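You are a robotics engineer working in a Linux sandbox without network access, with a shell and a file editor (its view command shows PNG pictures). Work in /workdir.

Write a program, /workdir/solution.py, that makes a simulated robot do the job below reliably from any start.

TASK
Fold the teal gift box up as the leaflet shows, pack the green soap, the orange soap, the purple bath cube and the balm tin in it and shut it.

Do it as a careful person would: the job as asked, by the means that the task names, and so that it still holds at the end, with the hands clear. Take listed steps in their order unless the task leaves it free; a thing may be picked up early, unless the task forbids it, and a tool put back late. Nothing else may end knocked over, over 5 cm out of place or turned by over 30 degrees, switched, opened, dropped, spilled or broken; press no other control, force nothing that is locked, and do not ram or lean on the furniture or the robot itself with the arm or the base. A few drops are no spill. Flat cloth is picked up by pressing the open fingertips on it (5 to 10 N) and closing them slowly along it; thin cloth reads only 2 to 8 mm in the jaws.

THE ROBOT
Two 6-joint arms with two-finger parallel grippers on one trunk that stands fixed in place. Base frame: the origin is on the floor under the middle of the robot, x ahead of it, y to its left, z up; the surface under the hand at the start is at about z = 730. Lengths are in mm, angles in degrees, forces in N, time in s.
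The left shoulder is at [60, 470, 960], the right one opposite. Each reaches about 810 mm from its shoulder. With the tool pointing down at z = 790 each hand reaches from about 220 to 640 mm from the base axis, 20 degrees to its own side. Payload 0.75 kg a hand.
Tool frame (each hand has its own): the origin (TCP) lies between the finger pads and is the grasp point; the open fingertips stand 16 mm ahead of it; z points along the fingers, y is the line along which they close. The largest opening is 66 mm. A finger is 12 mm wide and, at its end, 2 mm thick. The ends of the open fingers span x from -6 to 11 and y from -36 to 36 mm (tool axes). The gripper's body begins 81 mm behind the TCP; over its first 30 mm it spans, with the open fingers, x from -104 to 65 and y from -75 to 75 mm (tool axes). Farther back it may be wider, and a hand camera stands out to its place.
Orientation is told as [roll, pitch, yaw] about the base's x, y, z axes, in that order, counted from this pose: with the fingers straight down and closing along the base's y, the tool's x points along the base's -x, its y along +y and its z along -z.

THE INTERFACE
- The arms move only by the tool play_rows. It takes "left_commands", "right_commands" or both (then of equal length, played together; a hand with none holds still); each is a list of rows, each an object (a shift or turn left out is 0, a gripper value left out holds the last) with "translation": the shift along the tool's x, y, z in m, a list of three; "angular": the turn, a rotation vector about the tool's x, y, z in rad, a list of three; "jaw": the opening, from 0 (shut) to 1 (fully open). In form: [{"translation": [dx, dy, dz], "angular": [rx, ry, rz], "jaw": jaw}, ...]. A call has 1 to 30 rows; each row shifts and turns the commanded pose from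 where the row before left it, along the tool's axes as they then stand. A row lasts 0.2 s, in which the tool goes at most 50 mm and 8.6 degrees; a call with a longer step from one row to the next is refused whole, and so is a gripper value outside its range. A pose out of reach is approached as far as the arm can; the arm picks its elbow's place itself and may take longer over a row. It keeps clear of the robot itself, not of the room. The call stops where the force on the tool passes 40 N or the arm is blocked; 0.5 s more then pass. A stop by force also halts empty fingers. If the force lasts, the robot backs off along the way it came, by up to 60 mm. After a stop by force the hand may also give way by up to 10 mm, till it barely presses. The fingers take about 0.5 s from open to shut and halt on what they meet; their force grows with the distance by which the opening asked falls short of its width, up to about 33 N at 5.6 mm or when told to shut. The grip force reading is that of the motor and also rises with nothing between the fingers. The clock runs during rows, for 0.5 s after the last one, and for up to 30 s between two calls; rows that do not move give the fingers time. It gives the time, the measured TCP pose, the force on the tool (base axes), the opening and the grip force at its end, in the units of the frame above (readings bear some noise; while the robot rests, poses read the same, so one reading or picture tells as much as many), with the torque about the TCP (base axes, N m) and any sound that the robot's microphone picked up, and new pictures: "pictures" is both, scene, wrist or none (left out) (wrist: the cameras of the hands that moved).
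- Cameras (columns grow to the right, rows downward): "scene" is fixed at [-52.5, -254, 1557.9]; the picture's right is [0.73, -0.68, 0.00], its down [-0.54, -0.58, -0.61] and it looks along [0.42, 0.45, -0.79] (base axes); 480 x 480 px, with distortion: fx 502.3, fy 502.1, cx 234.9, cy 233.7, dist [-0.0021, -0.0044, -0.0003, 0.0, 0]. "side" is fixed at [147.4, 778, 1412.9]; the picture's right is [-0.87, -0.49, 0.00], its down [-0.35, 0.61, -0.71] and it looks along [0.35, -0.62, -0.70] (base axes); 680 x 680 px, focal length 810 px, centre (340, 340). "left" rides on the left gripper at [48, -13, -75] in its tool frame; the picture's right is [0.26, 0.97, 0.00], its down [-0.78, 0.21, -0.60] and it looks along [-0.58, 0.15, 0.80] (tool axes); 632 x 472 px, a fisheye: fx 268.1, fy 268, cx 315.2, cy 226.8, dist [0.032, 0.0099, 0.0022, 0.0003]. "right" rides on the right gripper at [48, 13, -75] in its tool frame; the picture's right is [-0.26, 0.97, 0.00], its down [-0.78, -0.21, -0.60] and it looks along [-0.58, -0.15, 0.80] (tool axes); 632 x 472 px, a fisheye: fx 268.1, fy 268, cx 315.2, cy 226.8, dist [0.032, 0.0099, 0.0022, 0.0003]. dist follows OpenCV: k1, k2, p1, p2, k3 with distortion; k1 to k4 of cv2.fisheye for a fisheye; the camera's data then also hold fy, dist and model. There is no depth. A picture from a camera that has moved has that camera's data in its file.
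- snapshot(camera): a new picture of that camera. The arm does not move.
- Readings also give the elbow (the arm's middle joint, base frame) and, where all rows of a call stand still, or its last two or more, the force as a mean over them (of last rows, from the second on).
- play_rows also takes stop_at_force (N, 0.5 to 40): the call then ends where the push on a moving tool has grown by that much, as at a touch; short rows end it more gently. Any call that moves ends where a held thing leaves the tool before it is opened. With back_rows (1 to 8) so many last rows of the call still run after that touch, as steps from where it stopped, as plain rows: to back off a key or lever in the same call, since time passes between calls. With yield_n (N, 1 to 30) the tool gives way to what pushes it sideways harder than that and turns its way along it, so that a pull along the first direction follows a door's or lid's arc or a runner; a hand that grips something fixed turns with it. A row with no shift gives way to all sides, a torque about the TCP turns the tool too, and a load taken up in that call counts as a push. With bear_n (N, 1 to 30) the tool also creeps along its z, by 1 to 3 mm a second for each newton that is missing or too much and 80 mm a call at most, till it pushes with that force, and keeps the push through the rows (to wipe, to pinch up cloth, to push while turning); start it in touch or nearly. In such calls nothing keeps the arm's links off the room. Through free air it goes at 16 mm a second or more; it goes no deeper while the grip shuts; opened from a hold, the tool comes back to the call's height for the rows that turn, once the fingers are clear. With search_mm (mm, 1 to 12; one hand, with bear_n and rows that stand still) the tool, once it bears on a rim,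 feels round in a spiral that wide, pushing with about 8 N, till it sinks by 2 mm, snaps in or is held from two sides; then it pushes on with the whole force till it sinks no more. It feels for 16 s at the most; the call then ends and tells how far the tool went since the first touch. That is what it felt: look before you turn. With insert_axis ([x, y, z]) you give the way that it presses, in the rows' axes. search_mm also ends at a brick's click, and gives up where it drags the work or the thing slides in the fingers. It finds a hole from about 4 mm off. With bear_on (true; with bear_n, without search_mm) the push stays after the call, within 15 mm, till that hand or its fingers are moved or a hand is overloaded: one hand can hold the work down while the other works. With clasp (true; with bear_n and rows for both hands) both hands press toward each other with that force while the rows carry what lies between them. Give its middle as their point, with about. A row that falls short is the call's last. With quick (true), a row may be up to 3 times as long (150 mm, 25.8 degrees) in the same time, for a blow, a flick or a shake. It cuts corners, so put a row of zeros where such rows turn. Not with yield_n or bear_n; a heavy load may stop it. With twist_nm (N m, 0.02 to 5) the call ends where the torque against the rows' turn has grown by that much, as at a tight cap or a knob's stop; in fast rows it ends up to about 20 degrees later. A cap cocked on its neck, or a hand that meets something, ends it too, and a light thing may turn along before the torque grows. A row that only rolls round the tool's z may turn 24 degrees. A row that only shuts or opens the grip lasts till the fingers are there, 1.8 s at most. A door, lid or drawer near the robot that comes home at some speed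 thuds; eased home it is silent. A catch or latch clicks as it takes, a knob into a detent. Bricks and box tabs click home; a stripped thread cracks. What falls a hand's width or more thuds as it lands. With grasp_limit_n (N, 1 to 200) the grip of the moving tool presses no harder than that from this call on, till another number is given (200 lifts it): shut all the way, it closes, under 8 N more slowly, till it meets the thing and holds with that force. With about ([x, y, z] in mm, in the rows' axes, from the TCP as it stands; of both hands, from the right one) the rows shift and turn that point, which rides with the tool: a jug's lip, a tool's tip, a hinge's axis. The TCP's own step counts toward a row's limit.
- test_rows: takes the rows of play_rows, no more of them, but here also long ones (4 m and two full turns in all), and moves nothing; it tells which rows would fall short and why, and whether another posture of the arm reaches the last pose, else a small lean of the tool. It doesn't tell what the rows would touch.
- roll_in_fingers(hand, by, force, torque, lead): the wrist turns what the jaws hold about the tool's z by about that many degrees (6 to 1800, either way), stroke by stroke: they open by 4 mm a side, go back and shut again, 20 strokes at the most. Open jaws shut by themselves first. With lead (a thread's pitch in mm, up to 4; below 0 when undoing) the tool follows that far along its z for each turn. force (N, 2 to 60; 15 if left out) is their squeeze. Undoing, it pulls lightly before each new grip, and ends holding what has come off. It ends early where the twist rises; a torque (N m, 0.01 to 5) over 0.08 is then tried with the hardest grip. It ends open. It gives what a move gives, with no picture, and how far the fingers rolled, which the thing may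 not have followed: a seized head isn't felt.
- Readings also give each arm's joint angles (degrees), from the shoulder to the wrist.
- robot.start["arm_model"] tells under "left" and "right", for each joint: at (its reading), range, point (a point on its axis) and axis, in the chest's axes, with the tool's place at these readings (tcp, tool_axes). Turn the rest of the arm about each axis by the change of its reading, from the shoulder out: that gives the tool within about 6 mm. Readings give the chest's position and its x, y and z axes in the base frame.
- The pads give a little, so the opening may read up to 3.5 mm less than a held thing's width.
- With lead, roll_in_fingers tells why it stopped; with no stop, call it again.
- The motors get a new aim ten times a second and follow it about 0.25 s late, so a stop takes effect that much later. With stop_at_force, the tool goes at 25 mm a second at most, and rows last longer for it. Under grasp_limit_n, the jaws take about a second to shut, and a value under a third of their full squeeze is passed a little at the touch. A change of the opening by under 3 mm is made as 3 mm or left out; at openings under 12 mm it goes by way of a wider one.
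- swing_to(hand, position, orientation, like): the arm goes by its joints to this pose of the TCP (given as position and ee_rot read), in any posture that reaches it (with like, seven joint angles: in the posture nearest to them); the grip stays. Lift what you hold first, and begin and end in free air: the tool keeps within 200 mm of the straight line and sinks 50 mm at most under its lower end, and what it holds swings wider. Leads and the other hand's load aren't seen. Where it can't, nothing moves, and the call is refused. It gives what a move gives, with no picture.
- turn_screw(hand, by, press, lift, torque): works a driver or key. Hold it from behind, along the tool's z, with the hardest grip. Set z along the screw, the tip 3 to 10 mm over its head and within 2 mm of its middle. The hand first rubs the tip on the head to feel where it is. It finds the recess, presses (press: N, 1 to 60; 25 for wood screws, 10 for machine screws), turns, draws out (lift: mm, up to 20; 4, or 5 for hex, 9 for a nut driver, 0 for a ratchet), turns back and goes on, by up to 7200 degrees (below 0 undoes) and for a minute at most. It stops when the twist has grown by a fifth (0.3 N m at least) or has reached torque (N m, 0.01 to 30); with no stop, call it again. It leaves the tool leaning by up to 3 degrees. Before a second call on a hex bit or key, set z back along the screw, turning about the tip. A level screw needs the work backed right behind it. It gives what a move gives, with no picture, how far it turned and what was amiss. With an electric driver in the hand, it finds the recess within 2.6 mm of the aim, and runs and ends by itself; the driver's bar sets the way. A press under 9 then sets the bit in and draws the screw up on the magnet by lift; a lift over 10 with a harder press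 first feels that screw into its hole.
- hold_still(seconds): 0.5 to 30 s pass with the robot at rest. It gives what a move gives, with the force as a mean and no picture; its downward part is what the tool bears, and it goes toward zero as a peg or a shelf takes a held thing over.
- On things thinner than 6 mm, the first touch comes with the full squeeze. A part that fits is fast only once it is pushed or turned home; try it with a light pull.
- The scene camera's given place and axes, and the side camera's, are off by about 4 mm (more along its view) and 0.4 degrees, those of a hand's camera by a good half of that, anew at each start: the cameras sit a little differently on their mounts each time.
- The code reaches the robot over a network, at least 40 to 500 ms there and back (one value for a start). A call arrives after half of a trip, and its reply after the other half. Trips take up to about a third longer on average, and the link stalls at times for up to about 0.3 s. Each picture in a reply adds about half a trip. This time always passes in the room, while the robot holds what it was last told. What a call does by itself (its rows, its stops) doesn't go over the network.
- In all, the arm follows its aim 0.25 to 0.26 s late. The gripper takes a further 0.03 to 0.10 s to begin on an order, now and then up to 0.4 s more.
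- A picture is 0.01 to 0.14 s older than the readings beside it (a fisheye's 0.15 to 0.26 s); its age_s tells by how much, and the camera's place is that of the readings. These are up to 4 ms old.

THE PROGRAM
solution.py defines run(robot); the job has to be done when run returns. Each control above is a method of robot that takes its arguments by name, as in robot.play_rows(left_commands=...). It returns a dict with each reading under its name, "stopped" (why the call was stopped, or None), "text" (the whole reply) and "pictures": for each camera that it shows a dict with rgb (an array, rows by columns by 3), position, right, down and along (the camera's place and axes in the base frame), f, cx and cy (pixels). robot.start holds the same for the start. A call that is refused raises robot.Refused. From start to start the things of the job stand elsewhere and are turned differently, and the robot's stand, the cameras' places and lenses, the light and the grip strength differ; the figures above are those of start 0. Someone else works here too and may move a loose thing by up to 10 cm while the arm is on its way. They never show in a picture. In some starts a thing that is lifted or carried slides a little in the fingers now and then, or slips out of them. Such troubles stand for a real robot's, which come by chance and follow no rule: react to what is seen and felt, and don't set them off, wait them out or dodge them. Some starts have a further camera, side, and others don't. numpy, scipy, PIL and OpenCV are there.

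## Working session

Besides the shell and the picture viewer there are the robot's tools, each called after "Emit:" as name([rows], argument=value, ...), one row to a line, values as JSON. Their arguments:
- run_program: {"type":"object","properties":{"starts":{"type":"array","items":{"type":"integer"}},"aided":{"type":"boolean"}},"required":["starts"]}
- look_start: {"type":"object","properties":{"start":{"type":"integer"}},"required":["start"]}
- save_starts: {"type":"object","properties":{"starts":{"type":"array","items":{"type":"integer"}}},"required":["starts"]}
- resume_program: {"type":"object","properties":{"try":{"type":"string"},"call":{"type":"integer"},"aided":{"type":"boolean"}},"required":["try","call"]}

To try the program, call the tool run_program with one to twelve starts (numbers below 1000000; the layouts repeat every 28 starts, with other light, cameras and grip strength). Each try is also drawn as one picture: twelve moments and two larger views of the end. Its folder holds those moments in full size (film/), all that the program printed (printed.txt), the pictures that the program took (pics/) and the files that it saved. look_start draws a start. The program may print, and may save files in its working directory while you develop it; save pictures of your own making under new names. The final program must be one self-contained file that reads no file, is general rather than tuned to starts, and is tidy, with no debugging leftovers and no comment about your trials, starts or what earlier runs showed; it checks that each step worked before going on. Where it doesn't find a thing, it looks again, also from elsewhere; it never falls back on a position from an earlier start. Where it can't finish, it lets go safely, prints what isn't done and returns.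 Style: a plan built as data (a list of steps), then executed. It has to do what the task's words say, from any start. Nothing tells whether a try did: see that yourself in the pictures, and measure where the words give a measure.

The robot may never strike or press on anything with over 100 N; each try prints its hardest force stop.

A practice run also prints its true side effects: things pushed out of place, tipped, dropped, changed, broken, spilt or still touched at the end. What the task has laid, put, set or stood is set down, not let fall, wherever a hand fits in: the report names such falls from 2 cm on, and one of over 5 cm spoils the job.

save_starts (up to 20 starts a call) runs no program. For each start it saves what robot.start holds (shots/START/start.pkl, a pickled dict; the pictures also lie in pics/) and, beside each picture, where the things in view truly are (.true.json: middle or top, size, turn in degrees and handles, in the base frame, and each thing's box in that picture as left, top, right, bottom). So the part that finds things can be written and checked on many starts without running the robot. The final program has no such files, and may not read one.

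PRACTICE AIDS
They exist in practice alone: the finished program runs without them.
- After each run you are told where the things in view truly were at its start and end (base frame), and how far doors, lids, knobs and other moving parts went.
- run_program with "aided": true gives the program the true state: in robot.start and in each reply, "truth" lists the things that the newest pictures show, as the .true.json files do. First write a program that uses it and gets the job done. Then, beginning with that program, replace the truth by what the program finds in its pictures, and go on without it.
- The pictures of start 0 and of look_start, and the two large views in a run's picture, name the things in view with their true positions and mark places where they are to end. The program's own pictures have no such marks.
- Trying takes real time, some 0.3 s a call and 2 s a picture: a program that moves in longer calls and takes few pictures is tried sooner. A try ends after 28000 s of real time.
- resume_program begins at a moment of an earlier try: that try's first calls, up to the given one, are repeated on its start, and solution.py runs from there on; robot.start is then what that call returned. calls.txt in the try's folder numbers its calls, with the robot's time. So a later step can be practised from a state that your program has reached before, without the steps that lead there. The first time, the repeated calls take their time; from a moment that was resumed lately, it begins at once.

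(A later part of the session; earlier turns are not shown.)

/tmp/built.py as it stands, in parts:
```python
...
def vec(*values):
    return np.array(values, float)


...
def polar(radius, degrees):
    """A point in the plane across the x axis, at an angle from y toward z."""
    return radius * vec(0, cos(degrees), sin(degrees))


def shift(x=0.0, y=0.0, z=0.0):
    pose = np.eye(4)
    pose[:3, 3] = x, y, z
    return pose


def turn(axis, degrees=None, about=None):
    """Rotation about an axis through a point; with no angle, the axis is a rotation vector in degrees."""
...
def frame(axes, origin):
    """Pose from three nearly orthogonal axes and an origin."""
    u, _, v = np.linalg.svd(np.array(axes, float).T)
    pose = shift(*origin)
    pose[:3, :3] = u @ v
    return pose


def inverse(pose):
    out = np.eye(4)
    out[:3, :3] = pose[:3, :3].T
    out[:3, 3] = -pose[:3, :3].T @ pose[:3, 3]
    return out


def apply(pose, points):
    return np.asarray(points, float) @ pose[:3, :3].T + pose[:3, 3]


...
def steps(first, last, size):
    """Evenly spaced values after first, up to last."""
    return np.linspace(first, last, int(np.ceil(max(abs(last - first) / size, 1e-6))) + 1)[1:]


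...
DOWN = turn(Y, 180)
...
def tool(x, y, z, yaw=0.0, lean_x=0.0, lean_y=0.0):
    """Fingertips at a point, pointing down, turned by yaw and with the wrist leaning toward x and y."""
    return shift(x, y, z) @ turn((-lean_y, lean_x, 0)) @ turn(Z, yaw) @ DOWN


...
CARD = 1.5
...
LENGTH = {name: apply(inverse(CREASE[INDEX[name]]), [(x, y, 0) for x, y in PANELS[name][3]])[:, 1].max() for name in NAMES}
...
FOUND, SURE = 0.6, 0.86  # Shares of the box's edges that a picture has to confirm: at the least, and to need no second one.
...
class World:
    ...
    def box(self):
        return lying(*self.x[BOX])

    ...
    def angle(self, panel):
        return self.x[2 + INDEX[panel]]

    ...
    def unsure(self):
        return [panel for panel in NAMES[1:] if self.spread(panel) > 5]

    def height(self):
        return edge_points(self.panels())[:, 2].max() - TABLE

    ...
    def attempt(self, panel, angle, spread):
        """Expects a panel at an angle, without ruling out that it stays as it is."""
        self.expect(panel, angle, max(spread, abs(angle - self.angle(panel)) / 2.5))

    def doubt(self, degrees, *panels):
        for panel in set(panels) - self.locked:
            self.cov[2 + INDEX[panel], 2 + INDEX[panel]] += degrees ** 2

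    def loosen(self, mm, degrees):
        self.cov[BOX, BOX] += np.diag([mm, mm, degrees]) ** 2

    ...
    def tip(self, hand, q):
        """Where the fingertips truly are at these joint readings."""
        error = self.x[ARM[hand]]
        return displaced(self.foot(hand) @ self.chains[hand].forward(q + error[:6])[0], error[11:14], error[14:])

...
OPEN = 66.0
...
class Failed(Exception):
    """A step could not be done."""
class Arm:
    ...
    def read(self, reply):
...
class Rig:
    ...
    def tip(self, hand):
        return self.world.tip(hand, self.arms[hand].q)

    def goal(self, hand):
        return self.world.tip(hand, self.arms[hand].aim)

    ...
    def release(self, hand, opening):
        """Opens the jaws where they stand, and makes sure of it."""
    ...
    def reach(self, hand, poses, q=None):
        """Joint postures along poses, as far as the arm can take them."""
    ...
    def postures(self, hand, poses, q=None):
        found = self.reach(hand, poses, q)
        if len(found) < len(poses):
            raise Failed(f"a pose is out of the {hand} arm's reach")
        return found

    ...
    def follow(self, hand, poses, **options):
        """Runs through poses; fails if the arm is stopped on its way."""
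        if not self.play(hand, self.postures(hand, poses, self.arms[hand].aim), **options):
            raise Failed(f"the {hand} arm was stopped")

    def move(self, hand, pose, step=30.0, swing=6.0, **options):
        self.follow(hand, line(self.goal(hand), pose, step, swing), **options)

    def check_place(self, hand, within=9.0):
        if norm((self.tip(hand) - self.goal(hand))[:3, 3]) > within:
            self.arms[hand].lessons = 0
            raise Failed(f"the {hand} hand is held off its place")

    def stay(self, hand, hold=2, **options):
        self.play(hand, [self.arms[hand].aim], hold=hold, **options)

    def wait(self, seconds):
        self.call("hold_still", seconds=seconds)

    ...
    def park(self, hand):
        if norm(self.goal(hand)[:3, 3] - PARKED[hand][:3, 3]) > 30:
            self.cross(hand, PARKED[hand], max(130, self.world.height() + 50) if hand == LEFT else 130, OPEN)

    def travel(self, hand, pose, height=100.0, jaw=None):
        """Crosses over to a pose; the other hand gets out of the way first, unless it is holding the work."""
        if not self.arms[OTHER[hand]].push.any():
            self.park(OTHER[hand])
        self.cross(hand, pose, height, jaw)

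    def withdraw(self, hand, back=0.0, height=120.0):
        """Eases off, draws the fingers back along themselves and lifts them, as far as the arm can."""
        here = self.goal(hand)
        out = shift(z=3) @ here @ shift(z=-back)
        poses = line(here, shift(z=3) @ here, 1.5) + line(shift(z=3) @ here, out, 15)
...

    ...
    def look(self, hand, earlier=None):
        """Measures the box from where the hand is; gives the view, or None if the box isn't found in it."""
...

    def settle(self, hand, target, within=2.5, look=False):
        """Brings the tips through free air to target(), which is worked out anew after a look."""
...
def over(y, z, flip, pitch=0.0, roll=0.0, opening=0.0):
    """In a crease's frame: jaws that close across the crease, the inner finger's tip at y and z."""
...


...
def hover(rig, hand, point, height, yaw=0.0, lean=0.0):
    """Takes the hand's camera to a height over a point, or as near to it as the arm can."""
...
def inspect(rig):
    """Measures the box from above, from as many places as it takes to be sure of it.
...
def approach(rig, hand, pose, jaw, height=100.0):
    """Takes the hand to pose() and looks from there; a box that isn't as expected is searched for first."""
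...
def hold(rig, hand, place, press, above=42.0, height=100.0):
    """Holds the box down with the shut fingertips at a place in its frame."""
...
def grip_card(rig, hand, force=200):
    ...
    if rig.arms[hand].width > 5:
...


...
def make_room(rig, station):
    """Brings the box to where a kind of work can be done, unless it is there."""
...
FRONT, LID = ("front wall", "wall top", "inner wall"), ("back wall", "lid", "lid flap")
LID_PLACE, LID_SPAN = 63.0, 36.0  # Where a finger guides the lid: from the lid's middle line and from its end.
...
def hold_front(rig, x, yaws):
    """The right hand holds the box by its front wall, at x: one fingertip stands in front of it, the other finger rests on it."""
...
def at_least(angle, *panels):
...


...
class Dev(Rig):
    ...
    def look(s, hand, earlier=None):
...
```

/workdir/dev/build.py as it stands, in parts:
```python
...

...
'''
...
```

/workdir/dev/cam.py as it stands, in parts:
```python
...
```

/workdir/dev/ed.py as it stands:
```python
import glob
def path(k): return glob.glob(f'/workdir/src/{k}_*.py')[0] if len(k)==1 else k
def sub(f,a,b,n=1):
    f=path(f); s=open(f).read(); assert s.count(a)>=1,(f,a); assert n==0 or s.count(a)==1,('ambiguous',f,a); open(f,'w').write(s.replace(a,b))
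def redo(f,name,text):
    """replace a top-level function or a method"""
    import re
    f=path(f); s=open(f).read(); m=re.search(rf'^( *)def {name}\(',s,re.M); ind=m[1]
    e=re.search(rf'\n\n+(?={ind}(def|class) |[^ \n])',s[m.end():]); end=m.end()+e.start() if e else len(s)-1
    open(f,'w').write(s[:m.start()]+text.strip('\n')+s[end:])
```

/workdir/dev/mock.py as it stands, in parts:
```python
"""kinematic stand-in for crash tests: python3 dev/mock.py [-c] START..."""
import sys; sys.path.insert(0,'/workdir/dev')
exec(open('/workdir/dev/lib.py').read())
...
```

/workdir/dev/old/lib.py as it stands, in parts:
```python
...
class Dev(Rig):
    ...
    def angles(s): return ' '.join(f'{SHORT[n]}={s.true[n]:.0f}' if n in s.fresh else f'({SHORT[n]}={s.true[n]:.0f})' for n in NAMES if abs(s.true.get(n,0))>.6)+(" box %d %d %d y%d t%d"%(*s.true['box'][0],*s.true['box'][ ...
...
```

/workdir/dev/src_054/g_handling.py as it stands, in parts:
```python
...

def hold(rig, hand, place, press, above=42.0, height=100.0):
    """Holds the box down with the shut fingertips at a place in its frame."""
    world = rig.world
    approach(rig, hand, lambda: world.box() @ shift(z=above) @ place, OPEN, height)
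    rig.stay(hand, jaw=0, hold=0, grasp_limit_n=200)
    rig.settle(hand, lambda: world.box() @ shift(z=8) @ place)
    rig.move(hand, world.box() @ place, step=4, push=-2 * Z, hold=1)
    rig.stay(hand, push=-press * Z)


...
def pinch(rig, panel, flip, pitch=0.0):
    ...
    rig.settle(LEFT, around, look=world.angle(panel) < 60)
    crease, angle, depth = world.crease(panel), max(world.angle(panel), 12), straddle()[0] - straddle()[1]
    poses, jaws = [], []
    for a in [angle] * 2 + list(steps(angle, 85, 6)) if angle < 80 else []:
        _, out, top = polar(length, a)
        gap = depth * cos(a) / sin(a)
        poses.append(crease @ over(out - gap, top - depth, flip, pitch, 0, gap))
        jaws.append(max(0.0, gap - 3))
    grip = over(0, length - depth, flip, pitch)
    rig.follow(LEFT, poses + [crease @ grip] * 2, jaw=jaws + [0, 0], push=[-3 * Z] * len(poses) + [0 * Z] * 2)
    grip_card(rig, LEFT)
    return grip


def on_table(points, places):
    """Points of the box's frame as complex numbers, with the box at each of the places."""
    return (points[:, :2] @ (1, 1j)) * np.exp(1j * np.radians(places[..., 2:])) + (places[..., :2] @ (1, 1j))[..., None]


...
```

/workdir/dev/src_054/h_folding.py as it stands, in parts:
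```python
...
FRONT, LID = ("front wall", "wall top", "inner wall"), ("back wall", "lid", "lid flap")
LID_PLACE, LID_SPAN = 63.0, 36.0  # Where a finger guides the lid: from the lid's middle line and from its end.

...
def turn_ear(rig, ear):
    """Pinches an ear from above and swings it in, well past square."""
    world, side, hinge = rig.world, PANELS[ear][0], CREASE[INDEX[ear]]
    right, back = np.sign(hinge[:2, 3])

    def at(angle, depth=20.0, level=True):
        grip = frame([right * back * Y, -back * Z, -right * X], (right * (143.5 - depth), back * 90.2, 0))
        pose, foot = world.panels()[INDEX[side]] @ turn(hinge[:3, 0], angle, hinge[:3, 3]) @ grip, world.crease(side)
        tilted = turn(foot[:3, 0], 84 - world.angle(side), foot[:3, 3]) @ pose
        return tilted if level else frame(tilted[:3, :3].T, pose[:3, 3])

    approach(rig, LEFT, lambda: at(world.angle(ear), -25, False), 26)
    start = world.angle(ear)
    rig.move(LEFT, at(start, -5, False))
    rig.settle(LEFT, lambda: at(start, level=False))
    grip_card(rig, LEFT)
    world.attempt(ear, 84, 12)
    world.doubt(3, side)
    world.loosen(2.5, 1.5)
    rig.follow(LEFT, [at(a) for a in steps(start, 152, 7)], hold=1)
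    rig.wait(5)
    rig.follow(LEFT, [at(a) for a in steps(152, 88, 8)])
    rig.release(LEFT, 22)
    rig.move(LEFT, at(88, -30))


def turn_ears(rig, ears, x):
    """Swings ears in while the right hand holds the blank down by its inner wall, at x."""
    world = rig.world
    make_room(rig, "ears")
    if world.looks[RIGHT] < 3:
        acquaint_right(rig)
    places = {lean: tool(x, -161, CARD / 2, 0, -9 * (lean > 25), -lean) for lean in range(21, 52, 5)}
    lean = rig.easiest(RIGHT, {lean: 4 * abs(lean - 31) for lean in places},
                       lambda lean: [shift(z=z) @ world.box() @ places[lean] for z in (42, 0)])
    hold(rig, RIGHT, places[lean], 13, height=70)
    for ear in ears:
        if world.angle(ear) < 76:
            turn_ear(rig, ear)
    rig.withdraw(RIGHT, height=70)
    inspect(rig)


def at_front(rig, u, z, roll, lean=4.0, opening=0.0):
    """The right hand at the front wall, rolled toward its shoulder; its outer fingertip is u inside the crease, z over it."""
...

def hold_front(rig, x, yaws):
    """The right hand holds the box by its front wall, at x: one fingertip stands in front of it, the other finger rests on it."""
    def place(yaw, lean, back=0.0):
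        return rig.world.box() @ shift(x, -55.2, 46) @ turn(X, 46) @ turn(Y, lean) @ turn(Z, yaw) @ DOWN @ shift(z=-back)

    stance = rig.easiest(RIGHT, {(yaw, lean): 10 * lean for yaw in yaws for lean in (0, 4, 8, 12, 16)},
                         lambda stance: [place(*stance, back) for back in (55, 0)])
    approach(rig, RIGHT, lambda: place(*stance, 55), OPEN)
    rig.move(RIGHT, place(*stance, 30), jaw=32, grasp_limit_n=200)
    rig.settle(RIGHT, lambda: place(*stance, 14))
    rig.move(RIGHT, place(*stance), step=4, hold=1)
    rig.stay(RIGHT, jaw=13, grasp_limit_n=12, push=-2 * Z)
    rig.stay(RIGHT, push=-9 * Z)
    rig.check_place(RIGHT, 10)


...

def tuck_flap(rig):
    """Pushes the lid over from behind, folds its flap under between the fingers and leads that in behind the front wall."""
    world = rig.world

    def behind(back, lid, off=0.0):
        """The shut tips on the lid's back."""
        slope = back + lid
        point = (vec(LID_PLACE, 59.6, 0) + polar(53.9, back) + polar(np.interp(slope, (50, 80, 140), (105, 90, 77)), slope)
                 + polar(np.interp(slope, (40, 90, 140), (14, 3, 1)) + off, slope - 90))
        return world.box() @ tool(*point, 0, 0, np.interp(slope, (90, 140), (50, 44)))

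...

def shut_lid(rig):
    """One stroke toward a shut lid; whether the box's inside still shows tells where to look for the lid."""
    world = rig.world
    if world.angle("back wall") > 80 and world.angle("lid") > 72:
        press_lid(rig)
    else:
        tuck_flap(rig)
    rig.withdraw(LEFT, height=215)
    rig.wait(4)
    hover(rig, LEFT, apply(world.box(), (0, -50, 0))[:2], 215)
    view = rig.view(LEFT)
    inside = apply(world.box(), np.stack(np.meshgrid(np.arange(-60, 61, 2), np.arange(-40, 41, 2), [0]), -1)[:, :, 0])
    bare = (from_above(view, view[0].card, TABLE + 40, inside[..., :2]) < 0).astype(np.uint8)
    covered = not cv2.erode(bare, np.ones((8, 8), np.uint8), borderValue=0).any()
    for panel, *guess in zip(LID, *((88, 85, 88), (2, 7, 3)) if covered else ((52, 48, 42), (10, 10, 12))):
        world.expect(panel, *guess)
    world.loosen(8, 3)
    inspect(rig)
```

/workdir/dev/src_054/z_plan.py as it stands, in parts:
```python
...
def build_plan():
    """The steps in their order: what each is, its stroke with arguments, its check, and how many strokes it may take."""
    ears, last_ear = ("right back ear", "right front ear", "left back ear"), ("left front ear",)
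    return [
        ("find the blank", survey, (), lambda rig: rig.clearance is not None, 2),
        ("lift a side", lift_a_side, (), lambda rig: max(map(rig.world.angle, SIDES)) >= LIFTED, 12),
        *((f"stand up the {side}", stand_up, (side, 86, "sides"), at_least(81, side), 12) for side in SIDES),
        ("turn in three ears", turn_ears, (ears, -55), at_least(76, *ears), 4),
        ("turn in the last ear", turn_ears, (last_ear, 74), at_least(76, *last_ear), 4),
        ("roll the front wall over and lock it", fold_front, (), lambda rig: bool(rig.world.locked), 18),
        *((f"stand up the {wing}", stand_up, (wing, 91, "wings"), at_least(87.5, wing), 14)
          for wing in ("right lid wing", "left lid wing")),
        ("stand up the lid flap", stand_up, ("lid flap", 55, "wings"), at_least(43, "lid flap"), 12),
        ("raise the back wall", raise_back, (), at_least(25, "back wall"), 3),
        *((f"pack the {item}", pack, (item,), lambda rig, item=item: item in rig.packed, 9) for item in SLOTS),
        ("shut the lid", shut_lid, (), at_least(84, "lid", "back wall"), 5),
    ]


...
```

```bash
cd /workdir; cat > /tmp/e1.py <<'E'
import sys; sys.path.insert(0,'/workdir/dev')
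from ed import *
s=open(path('h')).read()
i=s.index('def hold_front'); j=s.index('def shut_lid')
new='''def hold_front(rig, x):
    """The right hand's open fingers lie across the top of the front wall, on both sides of x, and hold the box down."""
    hold(rig, RIGHT, tool(x, -41, 54, 90, 0, -62), 12, jaw=OPEN)


def swing_lid(rig, there, back):
    """Leads the back wall and the lid by a wing to one pair of angles, holds them there and eases off to another pair."""
    world = rig.world

    def at(angles, out=0.0):
        swing = turn(X, angles[0], 59.6 * Y) @ turn(X, angles[1], 113.5 * Y)
        return world.box() @ swing @ tool(87.3, 183, 30, 90, 0, 42 + sum(angles) / 9) @ shift(z=-out)

    def way(first, last):
        return [at(angles) for angles in np.linspace(first, last, int(np.abs(np.subtract(last, first)).max() / 5) + 2)[1:]]

    start = [world.angle(panel) for panel in LID[:2]]
    rig.postures(LEFT, [at(start, 50), *way(start, there)])
    hold_front(rig, -10)
    approach(rig, LEFT, lambda: at(start, 50), 40, max(110, world.height() + 50))
    rig.settle(LEFT, lambda: at(start, 22))
    rig.move(LEFT, at(start), step=8, hold=1)
    grip_card(rig, LEFT, 12)
    world.attempt("back wall", 38, 14)
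    world.attempt("lid", 0, 2)
    world.doubt(2, "right lid wing")
    world.loosen(4, 2)
    for poses in np.array_split(way(start, there), 3):
        rig.follow(LEFT, poses, hold=1)
    rig.wait(4)
    rig.follow(LEFT, way(there, back))
    rig.release(LEFT, 26)
    rig.move(LEFT, at(back, 55))
    rig.withdraw(RIGHT, 30)
    inspect(rig)


def raise_back(rig):
    """Swings the back wall and the lid upright; they stay about half way up."""
    make_room(rig, "packing")
    swing_lid(rig, (89, 0), (48, 0))


def astride(hinge, span, lid, roll, opening):
    """The rear fingertip on the lid, at a span from its end; the jaws rolled forward from the lid's plane."""
    point = polar(LENGTH["lid"] - span, 90 + lid) + polar(CARD / 2, lid)
    return hinge @ shift(*point) @ turn(X, lid + roll - 90) @ shift(y=-opening / 2) @ DOWN


def lid_hinge(rig, back=90.0):
    return rig.world.box() @ shift(*vec(LID_PLACE, 59.6, 0) + polar(53.9, back))


def push_lid(rig):
    """Pushes the back wall up and the lid over from behind, opens the jaws across the lid's end and looks where that is.

    Gives the lid's hinge, the rear fingertip's span from the lid's end and the lid's angle from upright.
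    """
    world = rig.world

    def behind(back, lid, off=0.0):
        slope = back + lid
        point = polar(np.interp(slope, (50, 80, 140), (105, 90, 77)), slope)
        point += polar(np.interp(slope, (40, 90, 140), (14, 3, 1)) + off, slope - 90)
        return lid_hinge(rig, back) @ tool(*point, 0, 0, np.interp(slope, (90, 140), (50, 44)))

    def expect(angles, spreads):
        for guess in zip(LID, angles, spreads):
            world.expect(*guess)

    back, lid, flap = map(world.angle, LID)
    rig.travel(LEFT, shift(*35 * world.box()[:3, 1]) @ behind(back, lid, 14), world.height() + 60, jaw=0)
    rig.move(LEFT, behind(back, lid), step=10)
    try:
        world.loosen(3, 1.5)
        for poses in np.array_split([behind(a, lid) for a in steps(back, 90, 5)] + [behind(90, a) for a in steps(lid, 50, 5)], 3):
            rig.follow(LEFT, poses, hold=1)
            rig.check_place(RIGHT, 12)
        widths = steps(0, OPEN, 14)
        rig.follow(LEFT, [astride(lid_hinge(rig), LID_SPAN, 50, -4, w) for w in widths], jaw=widths, hold=2)
        expect((88, 52, flap), (2, 3, 4))
        rig.look(LEFT)
        hinge = lid_hinge(rig, world.angle("back wall"))
    finally:
        expect((52, 40, 50), (15, 18, 18))
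    _, y, z = apply(inverse(hinge) @ rig.goal(LEFT), OPEN / 2 * Y)
    return hinge, LENGTH["lid"] - np.hypot(y, z), np.degrees(np.arctan2(-y, z)) + 0.5


def tuck_flap(rig):
    """Folds the lid's flap under between the left fingers, leads it in behind the front wall and presses the lid down."""
    make_room(rig, "shutting")
    hold_front(rig, LID_PLACE - 70)
    hinge, span, lid = push_lid(rig)
    at, out = partial(astride, hinge, span), np.clip(1.1 * (63 - span), 18, 30)

    def folding(flap):
        """Roll and opening that put the front fingertip on the flap at this angle."""
        _, along, under = span * Y + CARD / 2 * Z + polar(out, flap) + polar(CARD / 2, flap - 90)
        return np.degrees(np.arctan2(under, along)), min(np.hypot(along, under), OPEN)

    def led_in(stance):
        """Lowers the lid bit by bit; where the flap stands on the wall, raises it again."""
        for low in (60, 65, 70, 75):
            rig.follow(LEFT, [at(a, *stance) for a in (low - 2.5, low)], hold=1)
            if (rig.tip(LEFT) - rig.goal(LEFT))[2, 3] > 6:
                rig.follow(LEFT, [at(a, *stance) for a in steps(low, 54, 4)])
                return False
        return True

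    stances = [(roll, folding(37)[1]) for roll in steps(-4, folding(37)[0], 6)] + [*map(folding, steps(37, 118, 7))]
    rig.follow(LEFT, [at(lid, *stance) for stance in stances] + [at(54, *stances[-1])], jaw=[w for _, w in stances] + [None], hold=1)
    rig.withdraw(RIGHT, 50)
    rig.park(RIGHT)
    for flap in (118, 126, 134):
        roll, width = stance = folding(flap)
        rig.move(LEFT, at(54, *stance), jaw=width)
        if led_in(stance):
            break
    else:
        raise Failed("the lid's flap doesn't go in")
    rig.follow(LEFT, [at(75, r, width + 12) for r in steps(roll, -4, 6)], jaw=width + 12, hold=1)
    rig.follow(LEFT, [at(a, -4, width + 12) for a in steps(75, 90, 3)], push=-3 * Z, hold=2)


def press_lid(rig):
    """Presses home a lid whose flap is in."""
    start, at = rig.world.angle("lid") - 15, partial(astride, lid_hinge(rig), LID_SPAN)
    rig.travel(LEFT, at(start, -4, 0), 130, jaw=0)
    rig.follow(LEFT, [at(a, -4, 0) for a in steps(start, 90, 3)], push=-6 * Z, hold=3)


'''
s=s[:i]+new+s[j:]
s=s.replace('''    else:
        tuck_flap(rig)
''','''    elif world.angle("lid") > 18:
        return swing_lid(rig, (42, -22), (42, 4))
    else:
        tuck_flap(rig)
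''')
s=s.replace('LID_PLACE, LID_SPAN = 63.0, 36.0','LID_PLACE, LID_SPAN = 40.0, 34.0')
open(path('h'),'w').write(s)
sub('g','''def hold(rig, hand, place, press, above=42.0, height=100.0):
    """Holds the box down with the shut fingertips at a place in its frame."""''','''def hold(rig, hand, place, press, above=42.0, height=100.0, jaw=0.0):
    """Holds the box down with the fingertips at a place in its frame."""''')
sub('g','''    rig.stay(hand, jaw=0, hold=0, grasp_limit_n=200)
    rig.settle(hand, lambda: world.box() @ shift(z=8) @ place)''','''    rig.stay(hand, jaw=jaw, hold=0, grasp_limit_n=200)
    rig.settle(hand, lambda: world.box() @ shift(z=8) @ place)''')
sub('g','''    grip = over(0, length - depth, flip, pitch)
    rig.follow(LEFT, poses + [crease @ grip] * 2, jaw=jaws + [0, 0], push=[-3 * Z] * len(poses) + [0 * Z] * 2)
''','''    grip = over(0, length - depth, flip, pitch)
    if poses:
        world.doubt(10, panel)
        world.loosen(8, 2)
    rig.follow(LEFT, poses + [crease @ grip] * 2, jaw=jaws + [0, 0])
    if rig.arms[LEFT].width > 4:
        grip = shift(z=4) @ grip
        rig.move(LEFT, crease @ shift(z=6) @ grip, hold=3)
        rig.move(LEFT, crease @ grip)
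''')
sub('h','''    approach(rig, LEFT, lambda: at(world.angle(ear), -25, False), 26)
''','''    rig.postures(LEFT, [at(a) for a in (world.angle(ear), 76, 155)])
    approach(rig, LEFT, lambda: at(world.angle(ear), -25, False), 26)
''')
sub('h','''    world.attempt(ear, 84, 12)
    world.doubt(3, side)
    world.loosen(2.5, 1.5)
    rig.follow(LEFT, [at(a) for a in steps(start, 152, 7)], hold=1)
''','''    there = rig.reach(LEFT, [at(a) for a in steps(start, 152, 7)], rig.arms[LEFT].aim)
    world.attempt(ear, 84, 12)
    world.doubt(3, side)
    world.loosen(2.5, 1.5)
    rig.follow(LEFT, [at(a) for a in steps(start, 152, 7)], hold=1)
''') if 0 else None
sub('z','at_least(84, "lid", "back wall"), 5','at_least(84, "lid", "back wall"), 7')
E
python3 /tmp/e1.py; python3 dev/tr.py 054_15 150 192 | grep -v 'park\|let_go' | cut -c1-150
```

```text
150 R acquaint_right>tr 11 [-59 -247 119][11 -25 43] e[1 3 -1] F[1 2 6] w66.0
151 look r acquaint_right:1290 0.74 @339 206 -1 moved[-1.3 -0.2 -0.4] err[-4.7 0.4 -0.3]
152 R acquaint_right>tr 12 [-40 -218 100][26 -15 -4] e[0 2 0] F[1 2 4] w66.0
153 look r acquaint_right:1290 0.93 @339 206 -1 moved[0.1 -0.1 0.1] err[-4.6 0.3 -0.3]
154 R hold>app 7 [-55 -162 41][21 0 0] e[0 -1 -2] F[-2 -5 3] w66.0
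155 look r hold>approach 0.90 @339 206 -1 moved[-0.1 -0.2 -0.1] err[-4.7 0.1 -0.4]
156 R hold:1118 1 [-55 -163 39][21 0 0] e[0 -2 -4] F[-6 -13 3] w0.0
157 R hold>settle 6 [-54 -160 10][21 0 0] e[1 1 1] F[0 0 4] w0.0
158 R hold:1120 4 [-54 -162 1][21 0 0] e[1 -1 0] F[-1 -5 5] w0.0
159 R hold:1121 3 [-54 -162 0][21 0 0] e[1 -1 -1] F[3 3 13] w0.0
160 L turn_ear>app 16 [95 89 78][-6 0 -90] e[-2 -1 1] F[3 0 3] w26.0
161 look l turn_ear>approach 0.79 @340 206 -1 moved[0.6 -0.3 0. ] err[-4.1 -0.2 -0.3]
162 L turn_ear:1457 1 [95 90 57][-6 0 -90] e[-1 0 0] F[3 0 4] w26.0
163 L turn_ear>settle 5 [94 91 31][-6 0 -90] e[0 1 -1] F[2 -1 4] w26.0
164 L turn_ear>grip_card 1 [95 91 30][-6 0 -90] e[1 0 -2] F[8 -1 6] w1.1
165 L turn_ear:1463 23 [80 33 34][6 2 60] e[1 5 0] F[-10 10 4] w1.3
167 L turn_ear:1465 8 [65 60 36][0 6 -2] e[4 1 0] F[8 -4 -5] w1.1
168 L turn_ear>release 2 [65 59 36][0 6 -2] e[3 1 1] F[7 -4 -6] w22.0
169 L turn_ear:1467 2 [69 58 86][0 6 -2] e[2 -1 0] F[-1 -1 -6] w22.0
170 L turn_ear>app 18 [98 -92 78][6 0 90] e[1 -2 1] F[2 -1 3] w26.0
171 look l turn_ear>approach 0.72 rs=82 rbe=82/86~3 @335 210 -0 moved[-4.6 3.8 0.9] err[-7.8 3.6 0.5]
172 L turn_ear:1457 1 [99 -90 59][6 0 90] e[0 0 2] F[2 -3 3] w26.0
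173 L turn_ear>settle 5 [96 -89 31][6 0 90] e[0 2 -1] F[-4 4 2] w26.0
174 L turn_ear>grip_card 1 [98 -88 30][6 0 90] e[2 2 -2] F[-7 10 3] w1.1
175 L turn_ear:1463 23 [79 -30 34][-5 3 -60] e[0 -2 1] F[-7 2 2] w2.9
177 L turn_ear:1465 8 [65 -54 34][1 6 3] e[4 4 -2] F[-7 11 2] w1.1
178 L turn_ear>release 2 [61 -59 34][0 6 2] e[0 -1 -1] F[-8 8 1] w22.0
179 L turn_ear:1467 2 [67 -60 84][0 6 2] e[0 -2 -2] F[-1 0 -6] w22.0
180 L turn_ear>app 17 [-99 90 76][-6 0 90] e[-2 -1 -1] F[1 1 5] w26.0
181 look l turn_ear>approach 0.86 rfe=84~34 @330 212 2 moved[-5.5 2. 2.1] err[-4.3 2.6 -0.3]
182 L turn_ear:1457 1 [-95 89 58][-6 0 90] e[0 -1 1] F[2 -1 5] w26.0
183 L turn_ear>settle 5 [-94 89 32][-6 0 90] e[0 -1 -1] F[0 -1 5] w26.0
184 L turn_ear>grip_card 1 [-94 90 32][-6 0 90] e[0 0 -1] F[-2 -1 4] w1.1
184 FAILED Failed("a pose is out of the left arm's reach") ['turn_ears:1482', 'turn_ear:1463', 'follow:846', 'postures:826']
191 L regain>inspect>tr 20 [2 -11 160][0 0 89] e[1 1 0] F[-5 6 1] w66.0
192 look l regain>inspect 0.88 lbe=78/-1~4 @328 205 2 moved[-1.6 -6.3 0.3] err[-3.9 3.3 -0.1] MISS
192 ## turn in the last ear | lbe=78/-1~4 @328 205 2
```

```bash
cd /workdir; cat > /tmp/e2.py <<'E'
import sys; sys.path.insert(0,'/workdir/dev')
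from ed import *
sub('h','''    rig.postures(LEFT, [at(a) for a in (world.angle(ear), 76, 155)])
    approach(rig, LEFT, lambda: at(world.angle(ear), -25, False), 26)
    start = world.angle(ear)
''','''    approach(rig, LEFT, lambda: at(world.angle(ear), -25, False), 26)
    start = world.angle(ear)
    rig.postures(LEFT, [at(a) for a in steps(start, 152, 7)])
''')
sub('h','''    rig.withdraw(RIGHT, height=70)
    inspect(rig)
''','''    rig.withdraw(RIGHT, height=70)
    hover(rig, LEFT, world.x[:2], 170, 90)
    if not rig.look(LEFT) or rig.share < SURE or world.unsure():
        inspect(rig)
''')
sub('z','("right back ear", "right front ear", "left back ear")','("left back ear", "right back ear", "right front ear")')
E
python3 /tmp/e2.py; OMP_NUM_THREADS=1 timeout 500 python3 dev/mock.py -c 3 18; grep -n "shut the lid" -A60 /tmp/mock/18/trace.txt | cut -c1-140 | tail -42
```

```text
3 The box is folded, packed and shut.
   t 1201 cpu 57 strokes 35 carries 5 r13> l0 l16 r18> l0 r18 @ 341 183 0
    near ('r', 'fold_front>roll_over', 'iw') (0, 'f1_36')
    near ('r', 'fold_front>press_tabs', 'iw') (2, 'f1_50')
    near ('l', 'stand_up>bend', 'table') (-2, 'rail')
    near ('l', 'stand_up>bend', 'rlw') (1, 'rail')
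    near ('l', 'raise_back>swing_lid', 'lid') (0, 'f1_50')
    near ('l', 'raise_back>swing_lid', 'flap') (0, 'f1_50')
    near ('l', 'shut_lid>tuck_flap>make_room>carry', 'rlw') (2, 'stalk')
    near ('l', 'shut_lid>tuck_flap>push_lid', 'flap') (2, 'f1_50')
    near ('l', 'shut_lid>tuck_flap', 'flap') (0, 'f1_66')
    near ('l', 'shut_lid>tuck_flap', 'block') (9, 'stalk')
    near ('r', 'shut_lid>tuck_flap>withdraw', 'block') (10, 'stalk')
    near ('r', 'shut_lid>tuck_flap>withdraw', 'f-1_50') (-3, 'rail')
    near ('r', 'shut_lid>tuck_flap>park', 'f-1_36') (-6, 'rail')
    near ('r', 'shut_lid>tuck_flap>park', 'f-1_24') (-4, 'rail')
    near ('r', 'shut_lid>tuck_flap>park', 'f-1_14') (7, 'rail')
18 The box is folded, packed and shut.
   t 1149 cpu 51 strokes 33 carries 5 l13 r30 r16> l0 r18 @ 341 183 0
    near ('l', 'stand_up>bend', 'rs') (3, 'rail')
    near ('r', 'fold_front>roll_over', 'iw') (0, 'f1_36')
    near ('r', 'fold_front>press_tabs', 'iw') (2, 'f1_50')
    near ('l', 'stand_up>bend', 'table') (-2, 'rail')
    near ('l', 'stand_up>bend', 'rlw') (1, 'rail')
    near ('l', 'raise_back>swing_lid', 'lid') (0, 'f1_50')
    near ('l', 'raise_back>swing_lid', 'flap') (0, 'f1_50')
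    near ('l', 'shut_lid>tuck_flap>make_room>carry', 'rlw') (2, 'stalk')
    near ('l', 'shut_lid>tuck_flap>push_lid', 'flap') (2, 'f1_50')
    near ('l', 'shut_lid>tuck_flap', 'flap') (0, 'f1_66')
    near ('l', 'shut_lid>tuck_flap', 'block') (9, 'stalk')
    near ('r', 'shut_lid>tuck_flap>withdraw', 'block') (10, 'stalk')
    near ('r', 'shut_lid>tuck_flap>withdraw', 'f-1_50') (-3, 'rail')
    near ('r', 'shut_lid>tuck_flap>park', 'f-1_36') (-5, 'rail')
    near ('r', 'shut_lid>tuck_flap>park', 'f-1_24') (-3, 'rail')
    near ('r', 'shut_lid>tuck_flap>park', 'f-1_14') (9, 'rail')
566:572 t1062 ## shut the lid | rbe=84 lbe=84 bw=38 flap=55 rlw=92 llw=92 @341 115 -0
567-573 t1066 R approach>travel>park:894 17 [ -31 -405  199][0 0 0] e[0 0 0] F[0 0 0] w66.0
568-574 t1071 L pinch>approach>travel:900 19 [91  0 79][  0   0 -90] e[0 0 0] F[0 0 0] w24.0
569-575 t1071    look l carry>pinch>approach:1107 1.00  rbe=84 lbe=84 bw=38 flap=55 rlw=92 llw=92 @341 115 -0 moved[0. 0. 0.]
570-576 t1072 L make_room>carry>pinch:1151 1 [91  0 79][  0   0 -90] e[0 0 0] F[0 0 0] w24.0
571-577 t1074 L carry>pinch>settle:940 7 [91  0 33][  0   0 -90] e[0 0 0] F[0 0 0] w24.0
572-578 t1075 L make_room>carry>pinch:1164 2 [91  0 33][  0   0 -90] e[0 0 0] F[0 0 0] w0.0
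573-579 t1076 L carry>pinch>grip_card:1125 1 [91  0 33][  0   0 -90] e[0 0 0] F[0 0 0] w0.0
574-580 t1078 L tuck_flap>make_room>carry:1246 7 [91 68 34][  0   0 -90] e[0 0 0] F[0 0 0] w0.0
575-581 t1079 L make_room>carry>release:805 2 [91  0 34][  0   0 -90] e[0 0 0] F[0 0 0] w26.0
576-582 t1081 L make_room>carry>withdraw:908 8 [ 91   0 179][  0   0 -90] e[0 0 0] F[0 0 0] w26.0
577-583 t1084 L make_room>inspect>travel:900 11 [-80 132 189][  0   0 -90] e[0 0 0] F[0 0 0] w66.0
578-584 t1085    look l tuck_flap>make_room>inspect:1089 1.00  rbe=84 lbe=84 bw=38 flap=55 rlw=92 llw=92 @341 183 0 moved[0. 0. 0.]
579-585 t1089 L approach>travel>park:894 16 [-11 247 199][0 0 0] e[0 0 0] F[0 0 0] w66.0
580-586 t1095 R hold>approach>travel:900 27 [-30 -41  96][  0 -62  90] e[0 0 0] F[0 0 0] w66.0
581-587 t1095    look r hold_front>hold>approach:1107 1.00  rbe=84 lbe=84 bw=38 flap=55 rlw=92 llw=92 @341 183 0 moved[0. 0. 0.]
582-588 t1096 R tuck_flap>hold_front>hold:1118 1 [-30 -41  96][  0 -62  90] e[0 0 0] F[0 0 0] w66.0
583-589 t1098 R hold_front>hold>settle:940 6 [-30 -41  62][  0 -62  90] e[0 0 0] F[0 0 0] w66.0
584-590 t1099 R tuck_flap>hold_front>hold:1120 3 [-30 -41  54][  0 -62  90] e[0 0 0] F[0 0 0] w66.0
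585-591 t1100 R tuck_flap>hold_front>hold:1121 3 [-30 -41  54][  0 -62  90] e[0 0 0] F[0 0 0] w66.0
586-592 t1104 L tuck_flap>push_lid>travel:900 16 [ 40 237  76][-50   0   0] e[0 0 0] F[0 0 0] w0.0
587-593 t1106 L shut_lid>tuck_flap>push_lid:1757 5 [ 40 193  87][-50   0   0] e[0 0 0] F[0 0 0] w0.0
588-594 t1108 L shut_lid>tuck_flap>push_lid:1761 8 [ 40 114 138][-50   0   0] e[0 0 0] F[0 0 0] w0.0
589-595 t1110 L shut_lid>tuck_flap>push_lid:1761 8 [ 40  40 136][-48   0   0] e[0 0 0] F[0 0 0] w0.0
590-596 t1112 L shut_lid>tuck_flap>push_lid:1761 8 [ 40   1 104][-44   0   0] e[0 0 0] F[0 0 0] w0.0
591-597 t1114 L shut_lid>tuck_flap>push_lid:1764 7 [ 40 -23 127][-44   0   0] e[0 0 0] F[0 0 0] w66.0
592-598 t1115    look l shut_lid>tuck_flap>push_lid:1766 1.00  rbe=84 lbe=84 bw=88 lid=52 flap=55 rlw=92 llw=92 @341 183 0 moved[0. 0. 0.]
593-599 t1119 L shut_lid>tuck_flap:1796 18 [ 40 -18  95][19  0  0] e[0 0 0] F[0 0 0] w33.56506427291096
594-600 t1121 R shut_lid>tuck_flap>withdraw:908 8 [-30 -85 119][  0 -62  90] e[0 0 0] F[0 0 0] w66.0
595-601 t1127 R shut_lid>tuck_flap>park:894 27 [ -31 -473  199][0 0 0] e[0 0 0] F[0 0 0] w66.0
596-602 t1128 L shut_lid>tuck_flap:1801 1 [ 40 -18  95][19  0  0] e[0 0 0] F[0 0 0] w33.56506427291096
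597-603 t1129 L shut_lid>tuck_flap>led_in:1789 3 [ 40 -22  87][25  0  0] e[0 0 0] F[0 0 0] w33.56506427291096
598-604 t1131 L shut_lid>tuck_flap>led_in:1789 3 [ 40 -24  80][30  0  0] e[0 0 0] F[0 0 0] w33.56506427291096
599-605 t1132 L shut_lid>tuck_flap>led_in:1789 3 [ 40 -26  72][35  0  0] e[0 0 0] F[0 0 0] w33.56506427291096
600-606 t1133 L shut_lid>tuck_flap>led_in:1789 3 [ 40 -28  64][40  0  0] e[0 0 0] F[0 0 0] w33.56506427291096
601-607 t1136 L shut_lid>tuck_flap:1806 11 [ 40 -36  82][-19   0   0] e[0 0 0] F[0 0 0] w45.56506427291096
602-608 t1138 L shut_lid>tuck_flap:1807 7 [ 40 -40  56][-4  0  0] e[0 0 0] F[0 0 0] w45.56506427291096
603-609 t1140 L shut_lid>withdraw:908 9 [ 40 -40 214][-4  0  0] e[0 0 0] F[0 0 0] w45.56506427291096
604-611 t1146 L shut_lid>hover>travel:900 5 [ 48 -50 214][0 0 0] e[0 0 0] F[0 0 0] w66.0
605-613 t1148 L shut_lid>inspect>travel:900 7 [-32 -60 159][0 0 0] e[0 0 0] F[0 0 0] w66.0
606-614 t1149    look l shut_lid>inspect:1089 1.00  rbe=84 lbe=84 bw=88 lid=85 flap=88 rlw=92 llw=92 @341 183 0 moved[0. 0. 0.]
607-614 t1149 ## end rbe=84 lbe=84 bw=88 lid=85 flap=88 rlw=92 llw=92 @341 183 0
```

```bash
cd /workdir; cat > /tmp/e3.py <<'E'
import sys; sys.path.insert(0,'/workdir/dev')
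from ed import *
redo('h','hold_front','''def hold_front(rig, x, lean):
    """The right hand's open fingers lie across the top of the front wall, on both sides of x, and hold the box down."""
    hold(rig, RIGHT, tool(x, -41, 54.5, 90, 0, -lean), 12, jaw=OPEN)
''')
sub('h','hold_front(rig, -10)','hold_front(rig, -10, 62)')
sub('h','hold_front(rig, LID_PLACE - 70)','hold_front(rig, LID_PLACE - 72, 68)')
sub('h','''    rig.withdraw(RIGHT, 50)
    rig.park(RIGHT)
    for flap''','''    rig.withdraw(RIGHT, 110)
    rig.park(RIGHT)
    for flap''')
sub('h','[at(54, *stances[-1])]','[at(53, *stances[-1])]')
sub('h','steps(low, 54, 4)','steps(low, 53, 4)')
sub('h','rig.move(LEFT, at(54, *stance), jaw=width)','rig.move(LEFT, at(53, *stance), jaw=width)')
sub('h','for low in (60, 65, 70, 75):','for low in (58, 63, 67, 71, 75):')
sub('h','(low - 2.5, low)','(low - 2, low)')
E
python3 /tmp/e3.py; OMP_NUM_THREADS=1 timeout 500 python3 dev/mock.py -c 18 | grep -v 'roll_over\|press_tabs\|bend'; python3 dev/build.py state=054_start18:645 film=hold,push_lid,tuck_flap,led_in,swing_lid; sed -n 643,647p runs/054_start18/calls.txt
```

```text
18 The box is folded, packed and shut.
   t 1151 cpu 49 strokes 33 carries 5 l13 r30 r16> l0 r18 @ 341 183 0
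    near ('l', 'raise_back>swing_lid', 'lid') (0, 'f1_50')
    near ('l', 'raise_back>swing_lid', 'flap') (0, 'f1_50')
    near ('l', 'shut_lid>tuck_flap>make_room>carry', 'rlw') (2, 'stalk')
    near ('l', 'shut_lid>tuck_flap>push_lid', 'flap') (2, 'f1_50')
    near ('l', 'shut_lid>tuck_flap', 'flap') (0, 'f1_66')
643 1325.6 s play_rows
644 1327.0 s play_rows
645 1327.5 s snapshot
646 1332.3 s play_rows
647 1336.9 s play_rows
```

Emit:
resume_program(try="054_start18", call=645, aided=true)

```text
start 18: the program ran to its end; ended at 1440 s after 65 calls; force stops 0; side effects: none; picture: runs/055_start18/film.png
truly, at the start (base frame, mm): teal gift box middle [340.0, 207.0, 731.0], turned -58.0 degrees; green soap middle [436.0, -104.0, 747.0], turned -112.0 degrees; teal gift box inside top [341.0, 208.0, 732.0], turned -58.0 degrees; orange soap middle [322.0, -144.0, 747.0], turned -119.0 degrees; purple bath cube middle [398.0, -181.0, 747.0], turned -110.0 degrees; balm tin middle [361.0, -67.0, 747.0], turned -116.0 degrees; bamboo soap board middle [379.0, -124.0, 734.0], turned -116.0 degrees; teal gift box right front ear middle [330.0, 61.0, 731.0], turned to -0.0 degrees (shut 90.0, open 0.0); teal gift box front wall middle [267.0, 161.0, 731.0], turned to -0.0 degrees (shut 90.0, open 0.0); teal gift box right side middle [403.0, 107.0, 731.0], turned to -0.0 degrees (shut 90.0, open 0.0); teal gift box wall top middle [242.0, 145.0, 731.0], turned to -0.0 degrees (shut 90.0, open 0.0); teal gift box inner wall middle [217.0, 129.0, 731.0], turned to -0.0 degrees (shut 90.0, open 0.0); teal gift box right back ear middle [475.0, 154.0, 731.0], turned to 0.0 degrees (shut 90.0, open 0.0); teal gift box back wall middle [413.0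, 254.0, 731.0], turned to -0.0 degrees (shut 90.0, open 0.0); teal gift box left front ear middle [204.0, 260.0, 731.0], turned to -0.0 degrees (shut 90.0, open 0.0); teal gift box left side middle [276.0, 307.0, 731.0], turned to -0.0 degrees (shut 90.0, open 0.0)
truly, at the end (base frame, mm): teal gift box middle [337.0, 179.0, 731.0], turned 2.0 degrees; teal gift box inside top [337.0, 180.0, 732.0], turned 2.0 degrees; teal gift box wall top middle [339.0, 121.0, 785.0], turned to 89.5 degrees (shut 90.0, open 0.0); teal gift box left lid wing middle [250.0, 179.0, 763.0], turned to 90.7 degrees (shut 90.0, open 0.0); teal gift box left front ear middle [277.0, 119.0, 758.0], turned to 89.6 degrees (shut 90.0, open 0.0); teal gift box lid middle [337.0, 184.0, 783.0], turned to 94.5 degrees (shut 90.0, open 0.0); teal gift box left side middle [246.0, 176.0, 758.0], turned to 89.6 degrees (shut 90.0, open 0.0); teal gift box inner wall middle [339.0, 124.0, 758.0], turned to 89.8 degrees (shut 90.0, open 0.0); teal gift box lid flap middle [339.0, 127.0, 757.0], turned to 85.4 degrees (shut 90.0, open 0.0); teal gift box front wall middle [339.0, 119.0, 758.0], turned to 89.5 degrees (shut 90.0, open 0.0); teal gift box left back ear middle [273.0, 234.0, 758.0], turned to 89.6 degrees (shut 90.0, open 0.0); teal gift box back wall middle [335.0, 239.0, 758.0], turned to 87.9 degrees (shut 90.0, open 0.0); teal gift box right lid wing middle [425.0, 184.0, 763.0], turned to 89.6 degrees (shut 90.0, open 0.0); teal gift box right side middle [428.0, 181.0, 758.0], turned to 89.7 degrees (shut 90.0, open 0.0); bamboo soap board middle [380.0, -124.0, 734.0], turned -116.0 degrees
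truly, parts that move: teal gift box right front ear turns from 90 (shut) to 0 (open) degrees: -0 at the start, -10.4 to 147 on the way, 89.6 at the end; teal gift box front wall turns from 90 (shut) to 0 (open) degrees: -0 at the start, -2.2 to 90.5 on the way, 89.5 at the end; teal gift box right side turns from 90 (shut) to 0 (open) degrees: -0 at the start, -0 to 145.9 on the way, 89.7 at the end; teal gift box wall top turns from 90 (shut) to 0 (open) degrees: -0 at the start, -2.7 to 90.2 on the way, 89.5 at the end; teal gift box inner wall turns from 90 (shut) to 0 (open) degrees: -0 at the start, -0 to 135.1 on the way, 89.8 at the end; teal gift box right back ear turns from 90 (shut) to 0 (open) degrees: 0 at the start, -10.6 to 150 on the way, 89.5 at the end; teal gift box back wall turns from 90 (shut) to 0 (open) degrees: -0 at the start, -1.7 to 88 on the way, 87.9 at the end; teal gift box left front ear turns from 90 (shut) to 0 (open) degrees: -0 at the start, -9.7 to 150.3 on the way, 89.6 at the end
The box is folded, packed and shut.
```

```bash
cd /workdir; python3 dev/tr.py 055_18 658 720 | cut -c1-160 | sed 's/shut_lid>//g; s/tuck_flap>//g'
```

```text
658 L make_room>inspect>tr 7 [-1 53 186][0 0 -91] e[-1 1 -1] F[-7 7 -2] w66.0
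659 look l make_room>inspect 0.92 @341 183 1 moved[-0.5 -0.3 -0.1] err[5. 0.1 -0.1]
660 L app>park:894 16 [-6 246 200][0 0 -1] e[1 -1 0] F[10 -3 0] w66.0
661 R hold>app 29 [-32 -41 95][1 -68 89] e[0 0 -2] F[-5 -9 5] w66.0
662 look r hold_front>hold>approach 0.93 @341 183 1 moved[-0.4 -0.3 -0. ] err[4.5 -0.2 -0.2]
663 R hold_front>hold:1118 1 [-32 -40 95][2 -68 88] e[0 0 -2] F[-4 -8 4] w66.0
664 film hold_front>hold:1118 ([336.0, 183.0, 731.0], 1.0, 0)
665 R hold_front>hold>settle 6 [-32 -41 62][1 -68 89] e[0 0 -1] F[-5 -8 5] w66.0
666 R hold_front>hold:1120 4 [-32 -40 57][-1 -68 91] e[0 1 2] F[-3 -8 9] w66.0
667 film hold_front>hold:1120 ([336.0, 183.0, 731.0], 1.0, 0)
668 R hold_front>hold:1121 3 [-31 -40 57][-1 -68 91] e[1 1 2] F[-1 -4 18] w66.0
669 film hold_front>hold:1121 ([336.0, 183.0, 731.0], 1.0, 0)
670 L push_lid>tr 16 [40 238 74][-50 0 0] e[0 1 -1] F[1 1 3] w0.0
671 L push_lid:1757 5 [40 194 85][-50 0 0] e[0 0 -1] F[9 3 -7] w0.0
672 film push_lid:1757 ([336.0, 183.0, 731.0], 1.0, 0)
673 L push_lid:1761 8 [39 114 138][-50 0 0] e[-1 0 0] F[1 1 -7] w0.0
674 film push_lid:1761 ([336.0, 183.0, 731.0], 1.0, 0)
675 L push_lid:1761 8 [40 39 135][-48 0 0] e[0 0 -1] F[-8 4 3] w0.0
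676 film push_lid:1761 lid=13 ([336.0, 183.0, 731.0], 1.0, 0)
677 L push_lid:1761 8 [39 1 104][-44 0 0] e[-1 0 0] F[-7 4 4] w0.0
678 film push_lid:1761 lid=48 ([336.0, 183.0, 731.0], 1.0, 0)
679 L push_lid:1764 7 [40 -22 126][-44 0 0] e[0 1 -1] F[1 1 -5] w66.0
680 film push_lid:1764 ([336.0, 183.0, 731.0], 1.0, 0)
681 look l push_lid:1766 0.68 bw=88 @341 181 1 moved[0.2 -2.3 -0.3] err[4.7 -2.5 -0.5]
682 L tuck_flap:1796 18 [40 -19 98][14 0 0] e[0 -2 2] F[-6 8 1] w33.7
683 film tuck_flap:1796 lid=62 flap=106 ([336.0, 183.0, 731.0], 1.0, 0)
684 R withdraw 11 [-32 -140 118][0 -68 90] e[0 1 -1] F[5 6 -7] w66.0
685 R park:894 27 [-35 -469 201][0 0 -1] e[0 1 2] F[8 7 -1] w66.0
686 L tuck_flap:1801 1 [40 -19 98][15 0 0] e[0 -3 2] F[-3 3 3] w33.7
687 film tuck_flap:1801 flap=98 ([336.0, 187.0, 731.0], 2.0, 0)
688 L led_in:1789 3 [40 -21 90][20 0 0] e[0 -1 1] F[-8 10 2] w33.7
689 film led_in:1789 lid=67 ([335.0, 189.0, 731.0], 2.0, 0)
690 L led_in:1789 3 [40 -25 83][24 0 0] e[0 -2 1] F[-8 11 2] w33.7
691 film led_in:1789 lid=71 ([335.0, 190.0, 731.0], 2.0, 0)
692 L led_in:1789 3 [40 -25 77][28 0 0] e[0 -1 1] F[-9 12 3] w33.3
693 film led_in:1789 ([335.0, 190.0, 731.0], 2.0, 0)
694 L led_in:1789 3 [40 -27 71][32 0 0] e[0 -1 1] F[-9 12 3] w33.3
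695 film led_in:1789 lid=77 ([335.0, 191.0, 731.0], 2.0, 0)
696 L led_in:1789 3 [40 -27 65][37 0 0] e[0 -1 1] F[-9 14 2] w33.3
697 film led_in:1789 ([334.0, 192.0, 731.0], 2.0, 0)
698 L tuck_flap:1806 11 [40 -35 81][-19 0 0] e[0 0 -1] F[9 -7 -3] w46.9
699 film tuck_flap:1806 ([337.0, 179.0, 731.0], 2.0, 0)
700 L tuck_flap:1807 7 [39 -37 54][-4 0 0] e[-1 2 -2] F[-7 8 4] w46.6
701 film tuck_flap:1807 lid=94 flap=86 ([337.0, 179.0, 731.0], 2.0, 0)
702 L withdraw 9 [40 -39 213][-4 0 0] e[0 0 -2] F[0 1 -6] w46.9
704 film wait:861 ([337.0, 179.0, 731.0], 2.0, 0)
705 L hover>tr 5 [48 -50 214][0 0 -1] e[0 0 0] F[-10 10 -4] w66.0
707 L inspect>tr 7 [-32 -61 159][0 0 -1] e[0 0 0] F[8 -11 -2] w66.0
708 look l inspect 0.85 @342 175 1 moved[1.3 -5.3 0.7] err[5. -3.8 -0.7]
709 L inspect>tr 17 [-80 -28 160][0 0 -91] e[1 0 0] F[5 -8 -2] w66.0
710 look l inspect 0.81 @343 176 1 moved[0.6 1.1 0.1] err[5.6 -2.6 -0.7]
710 ## end @343 176 1
```

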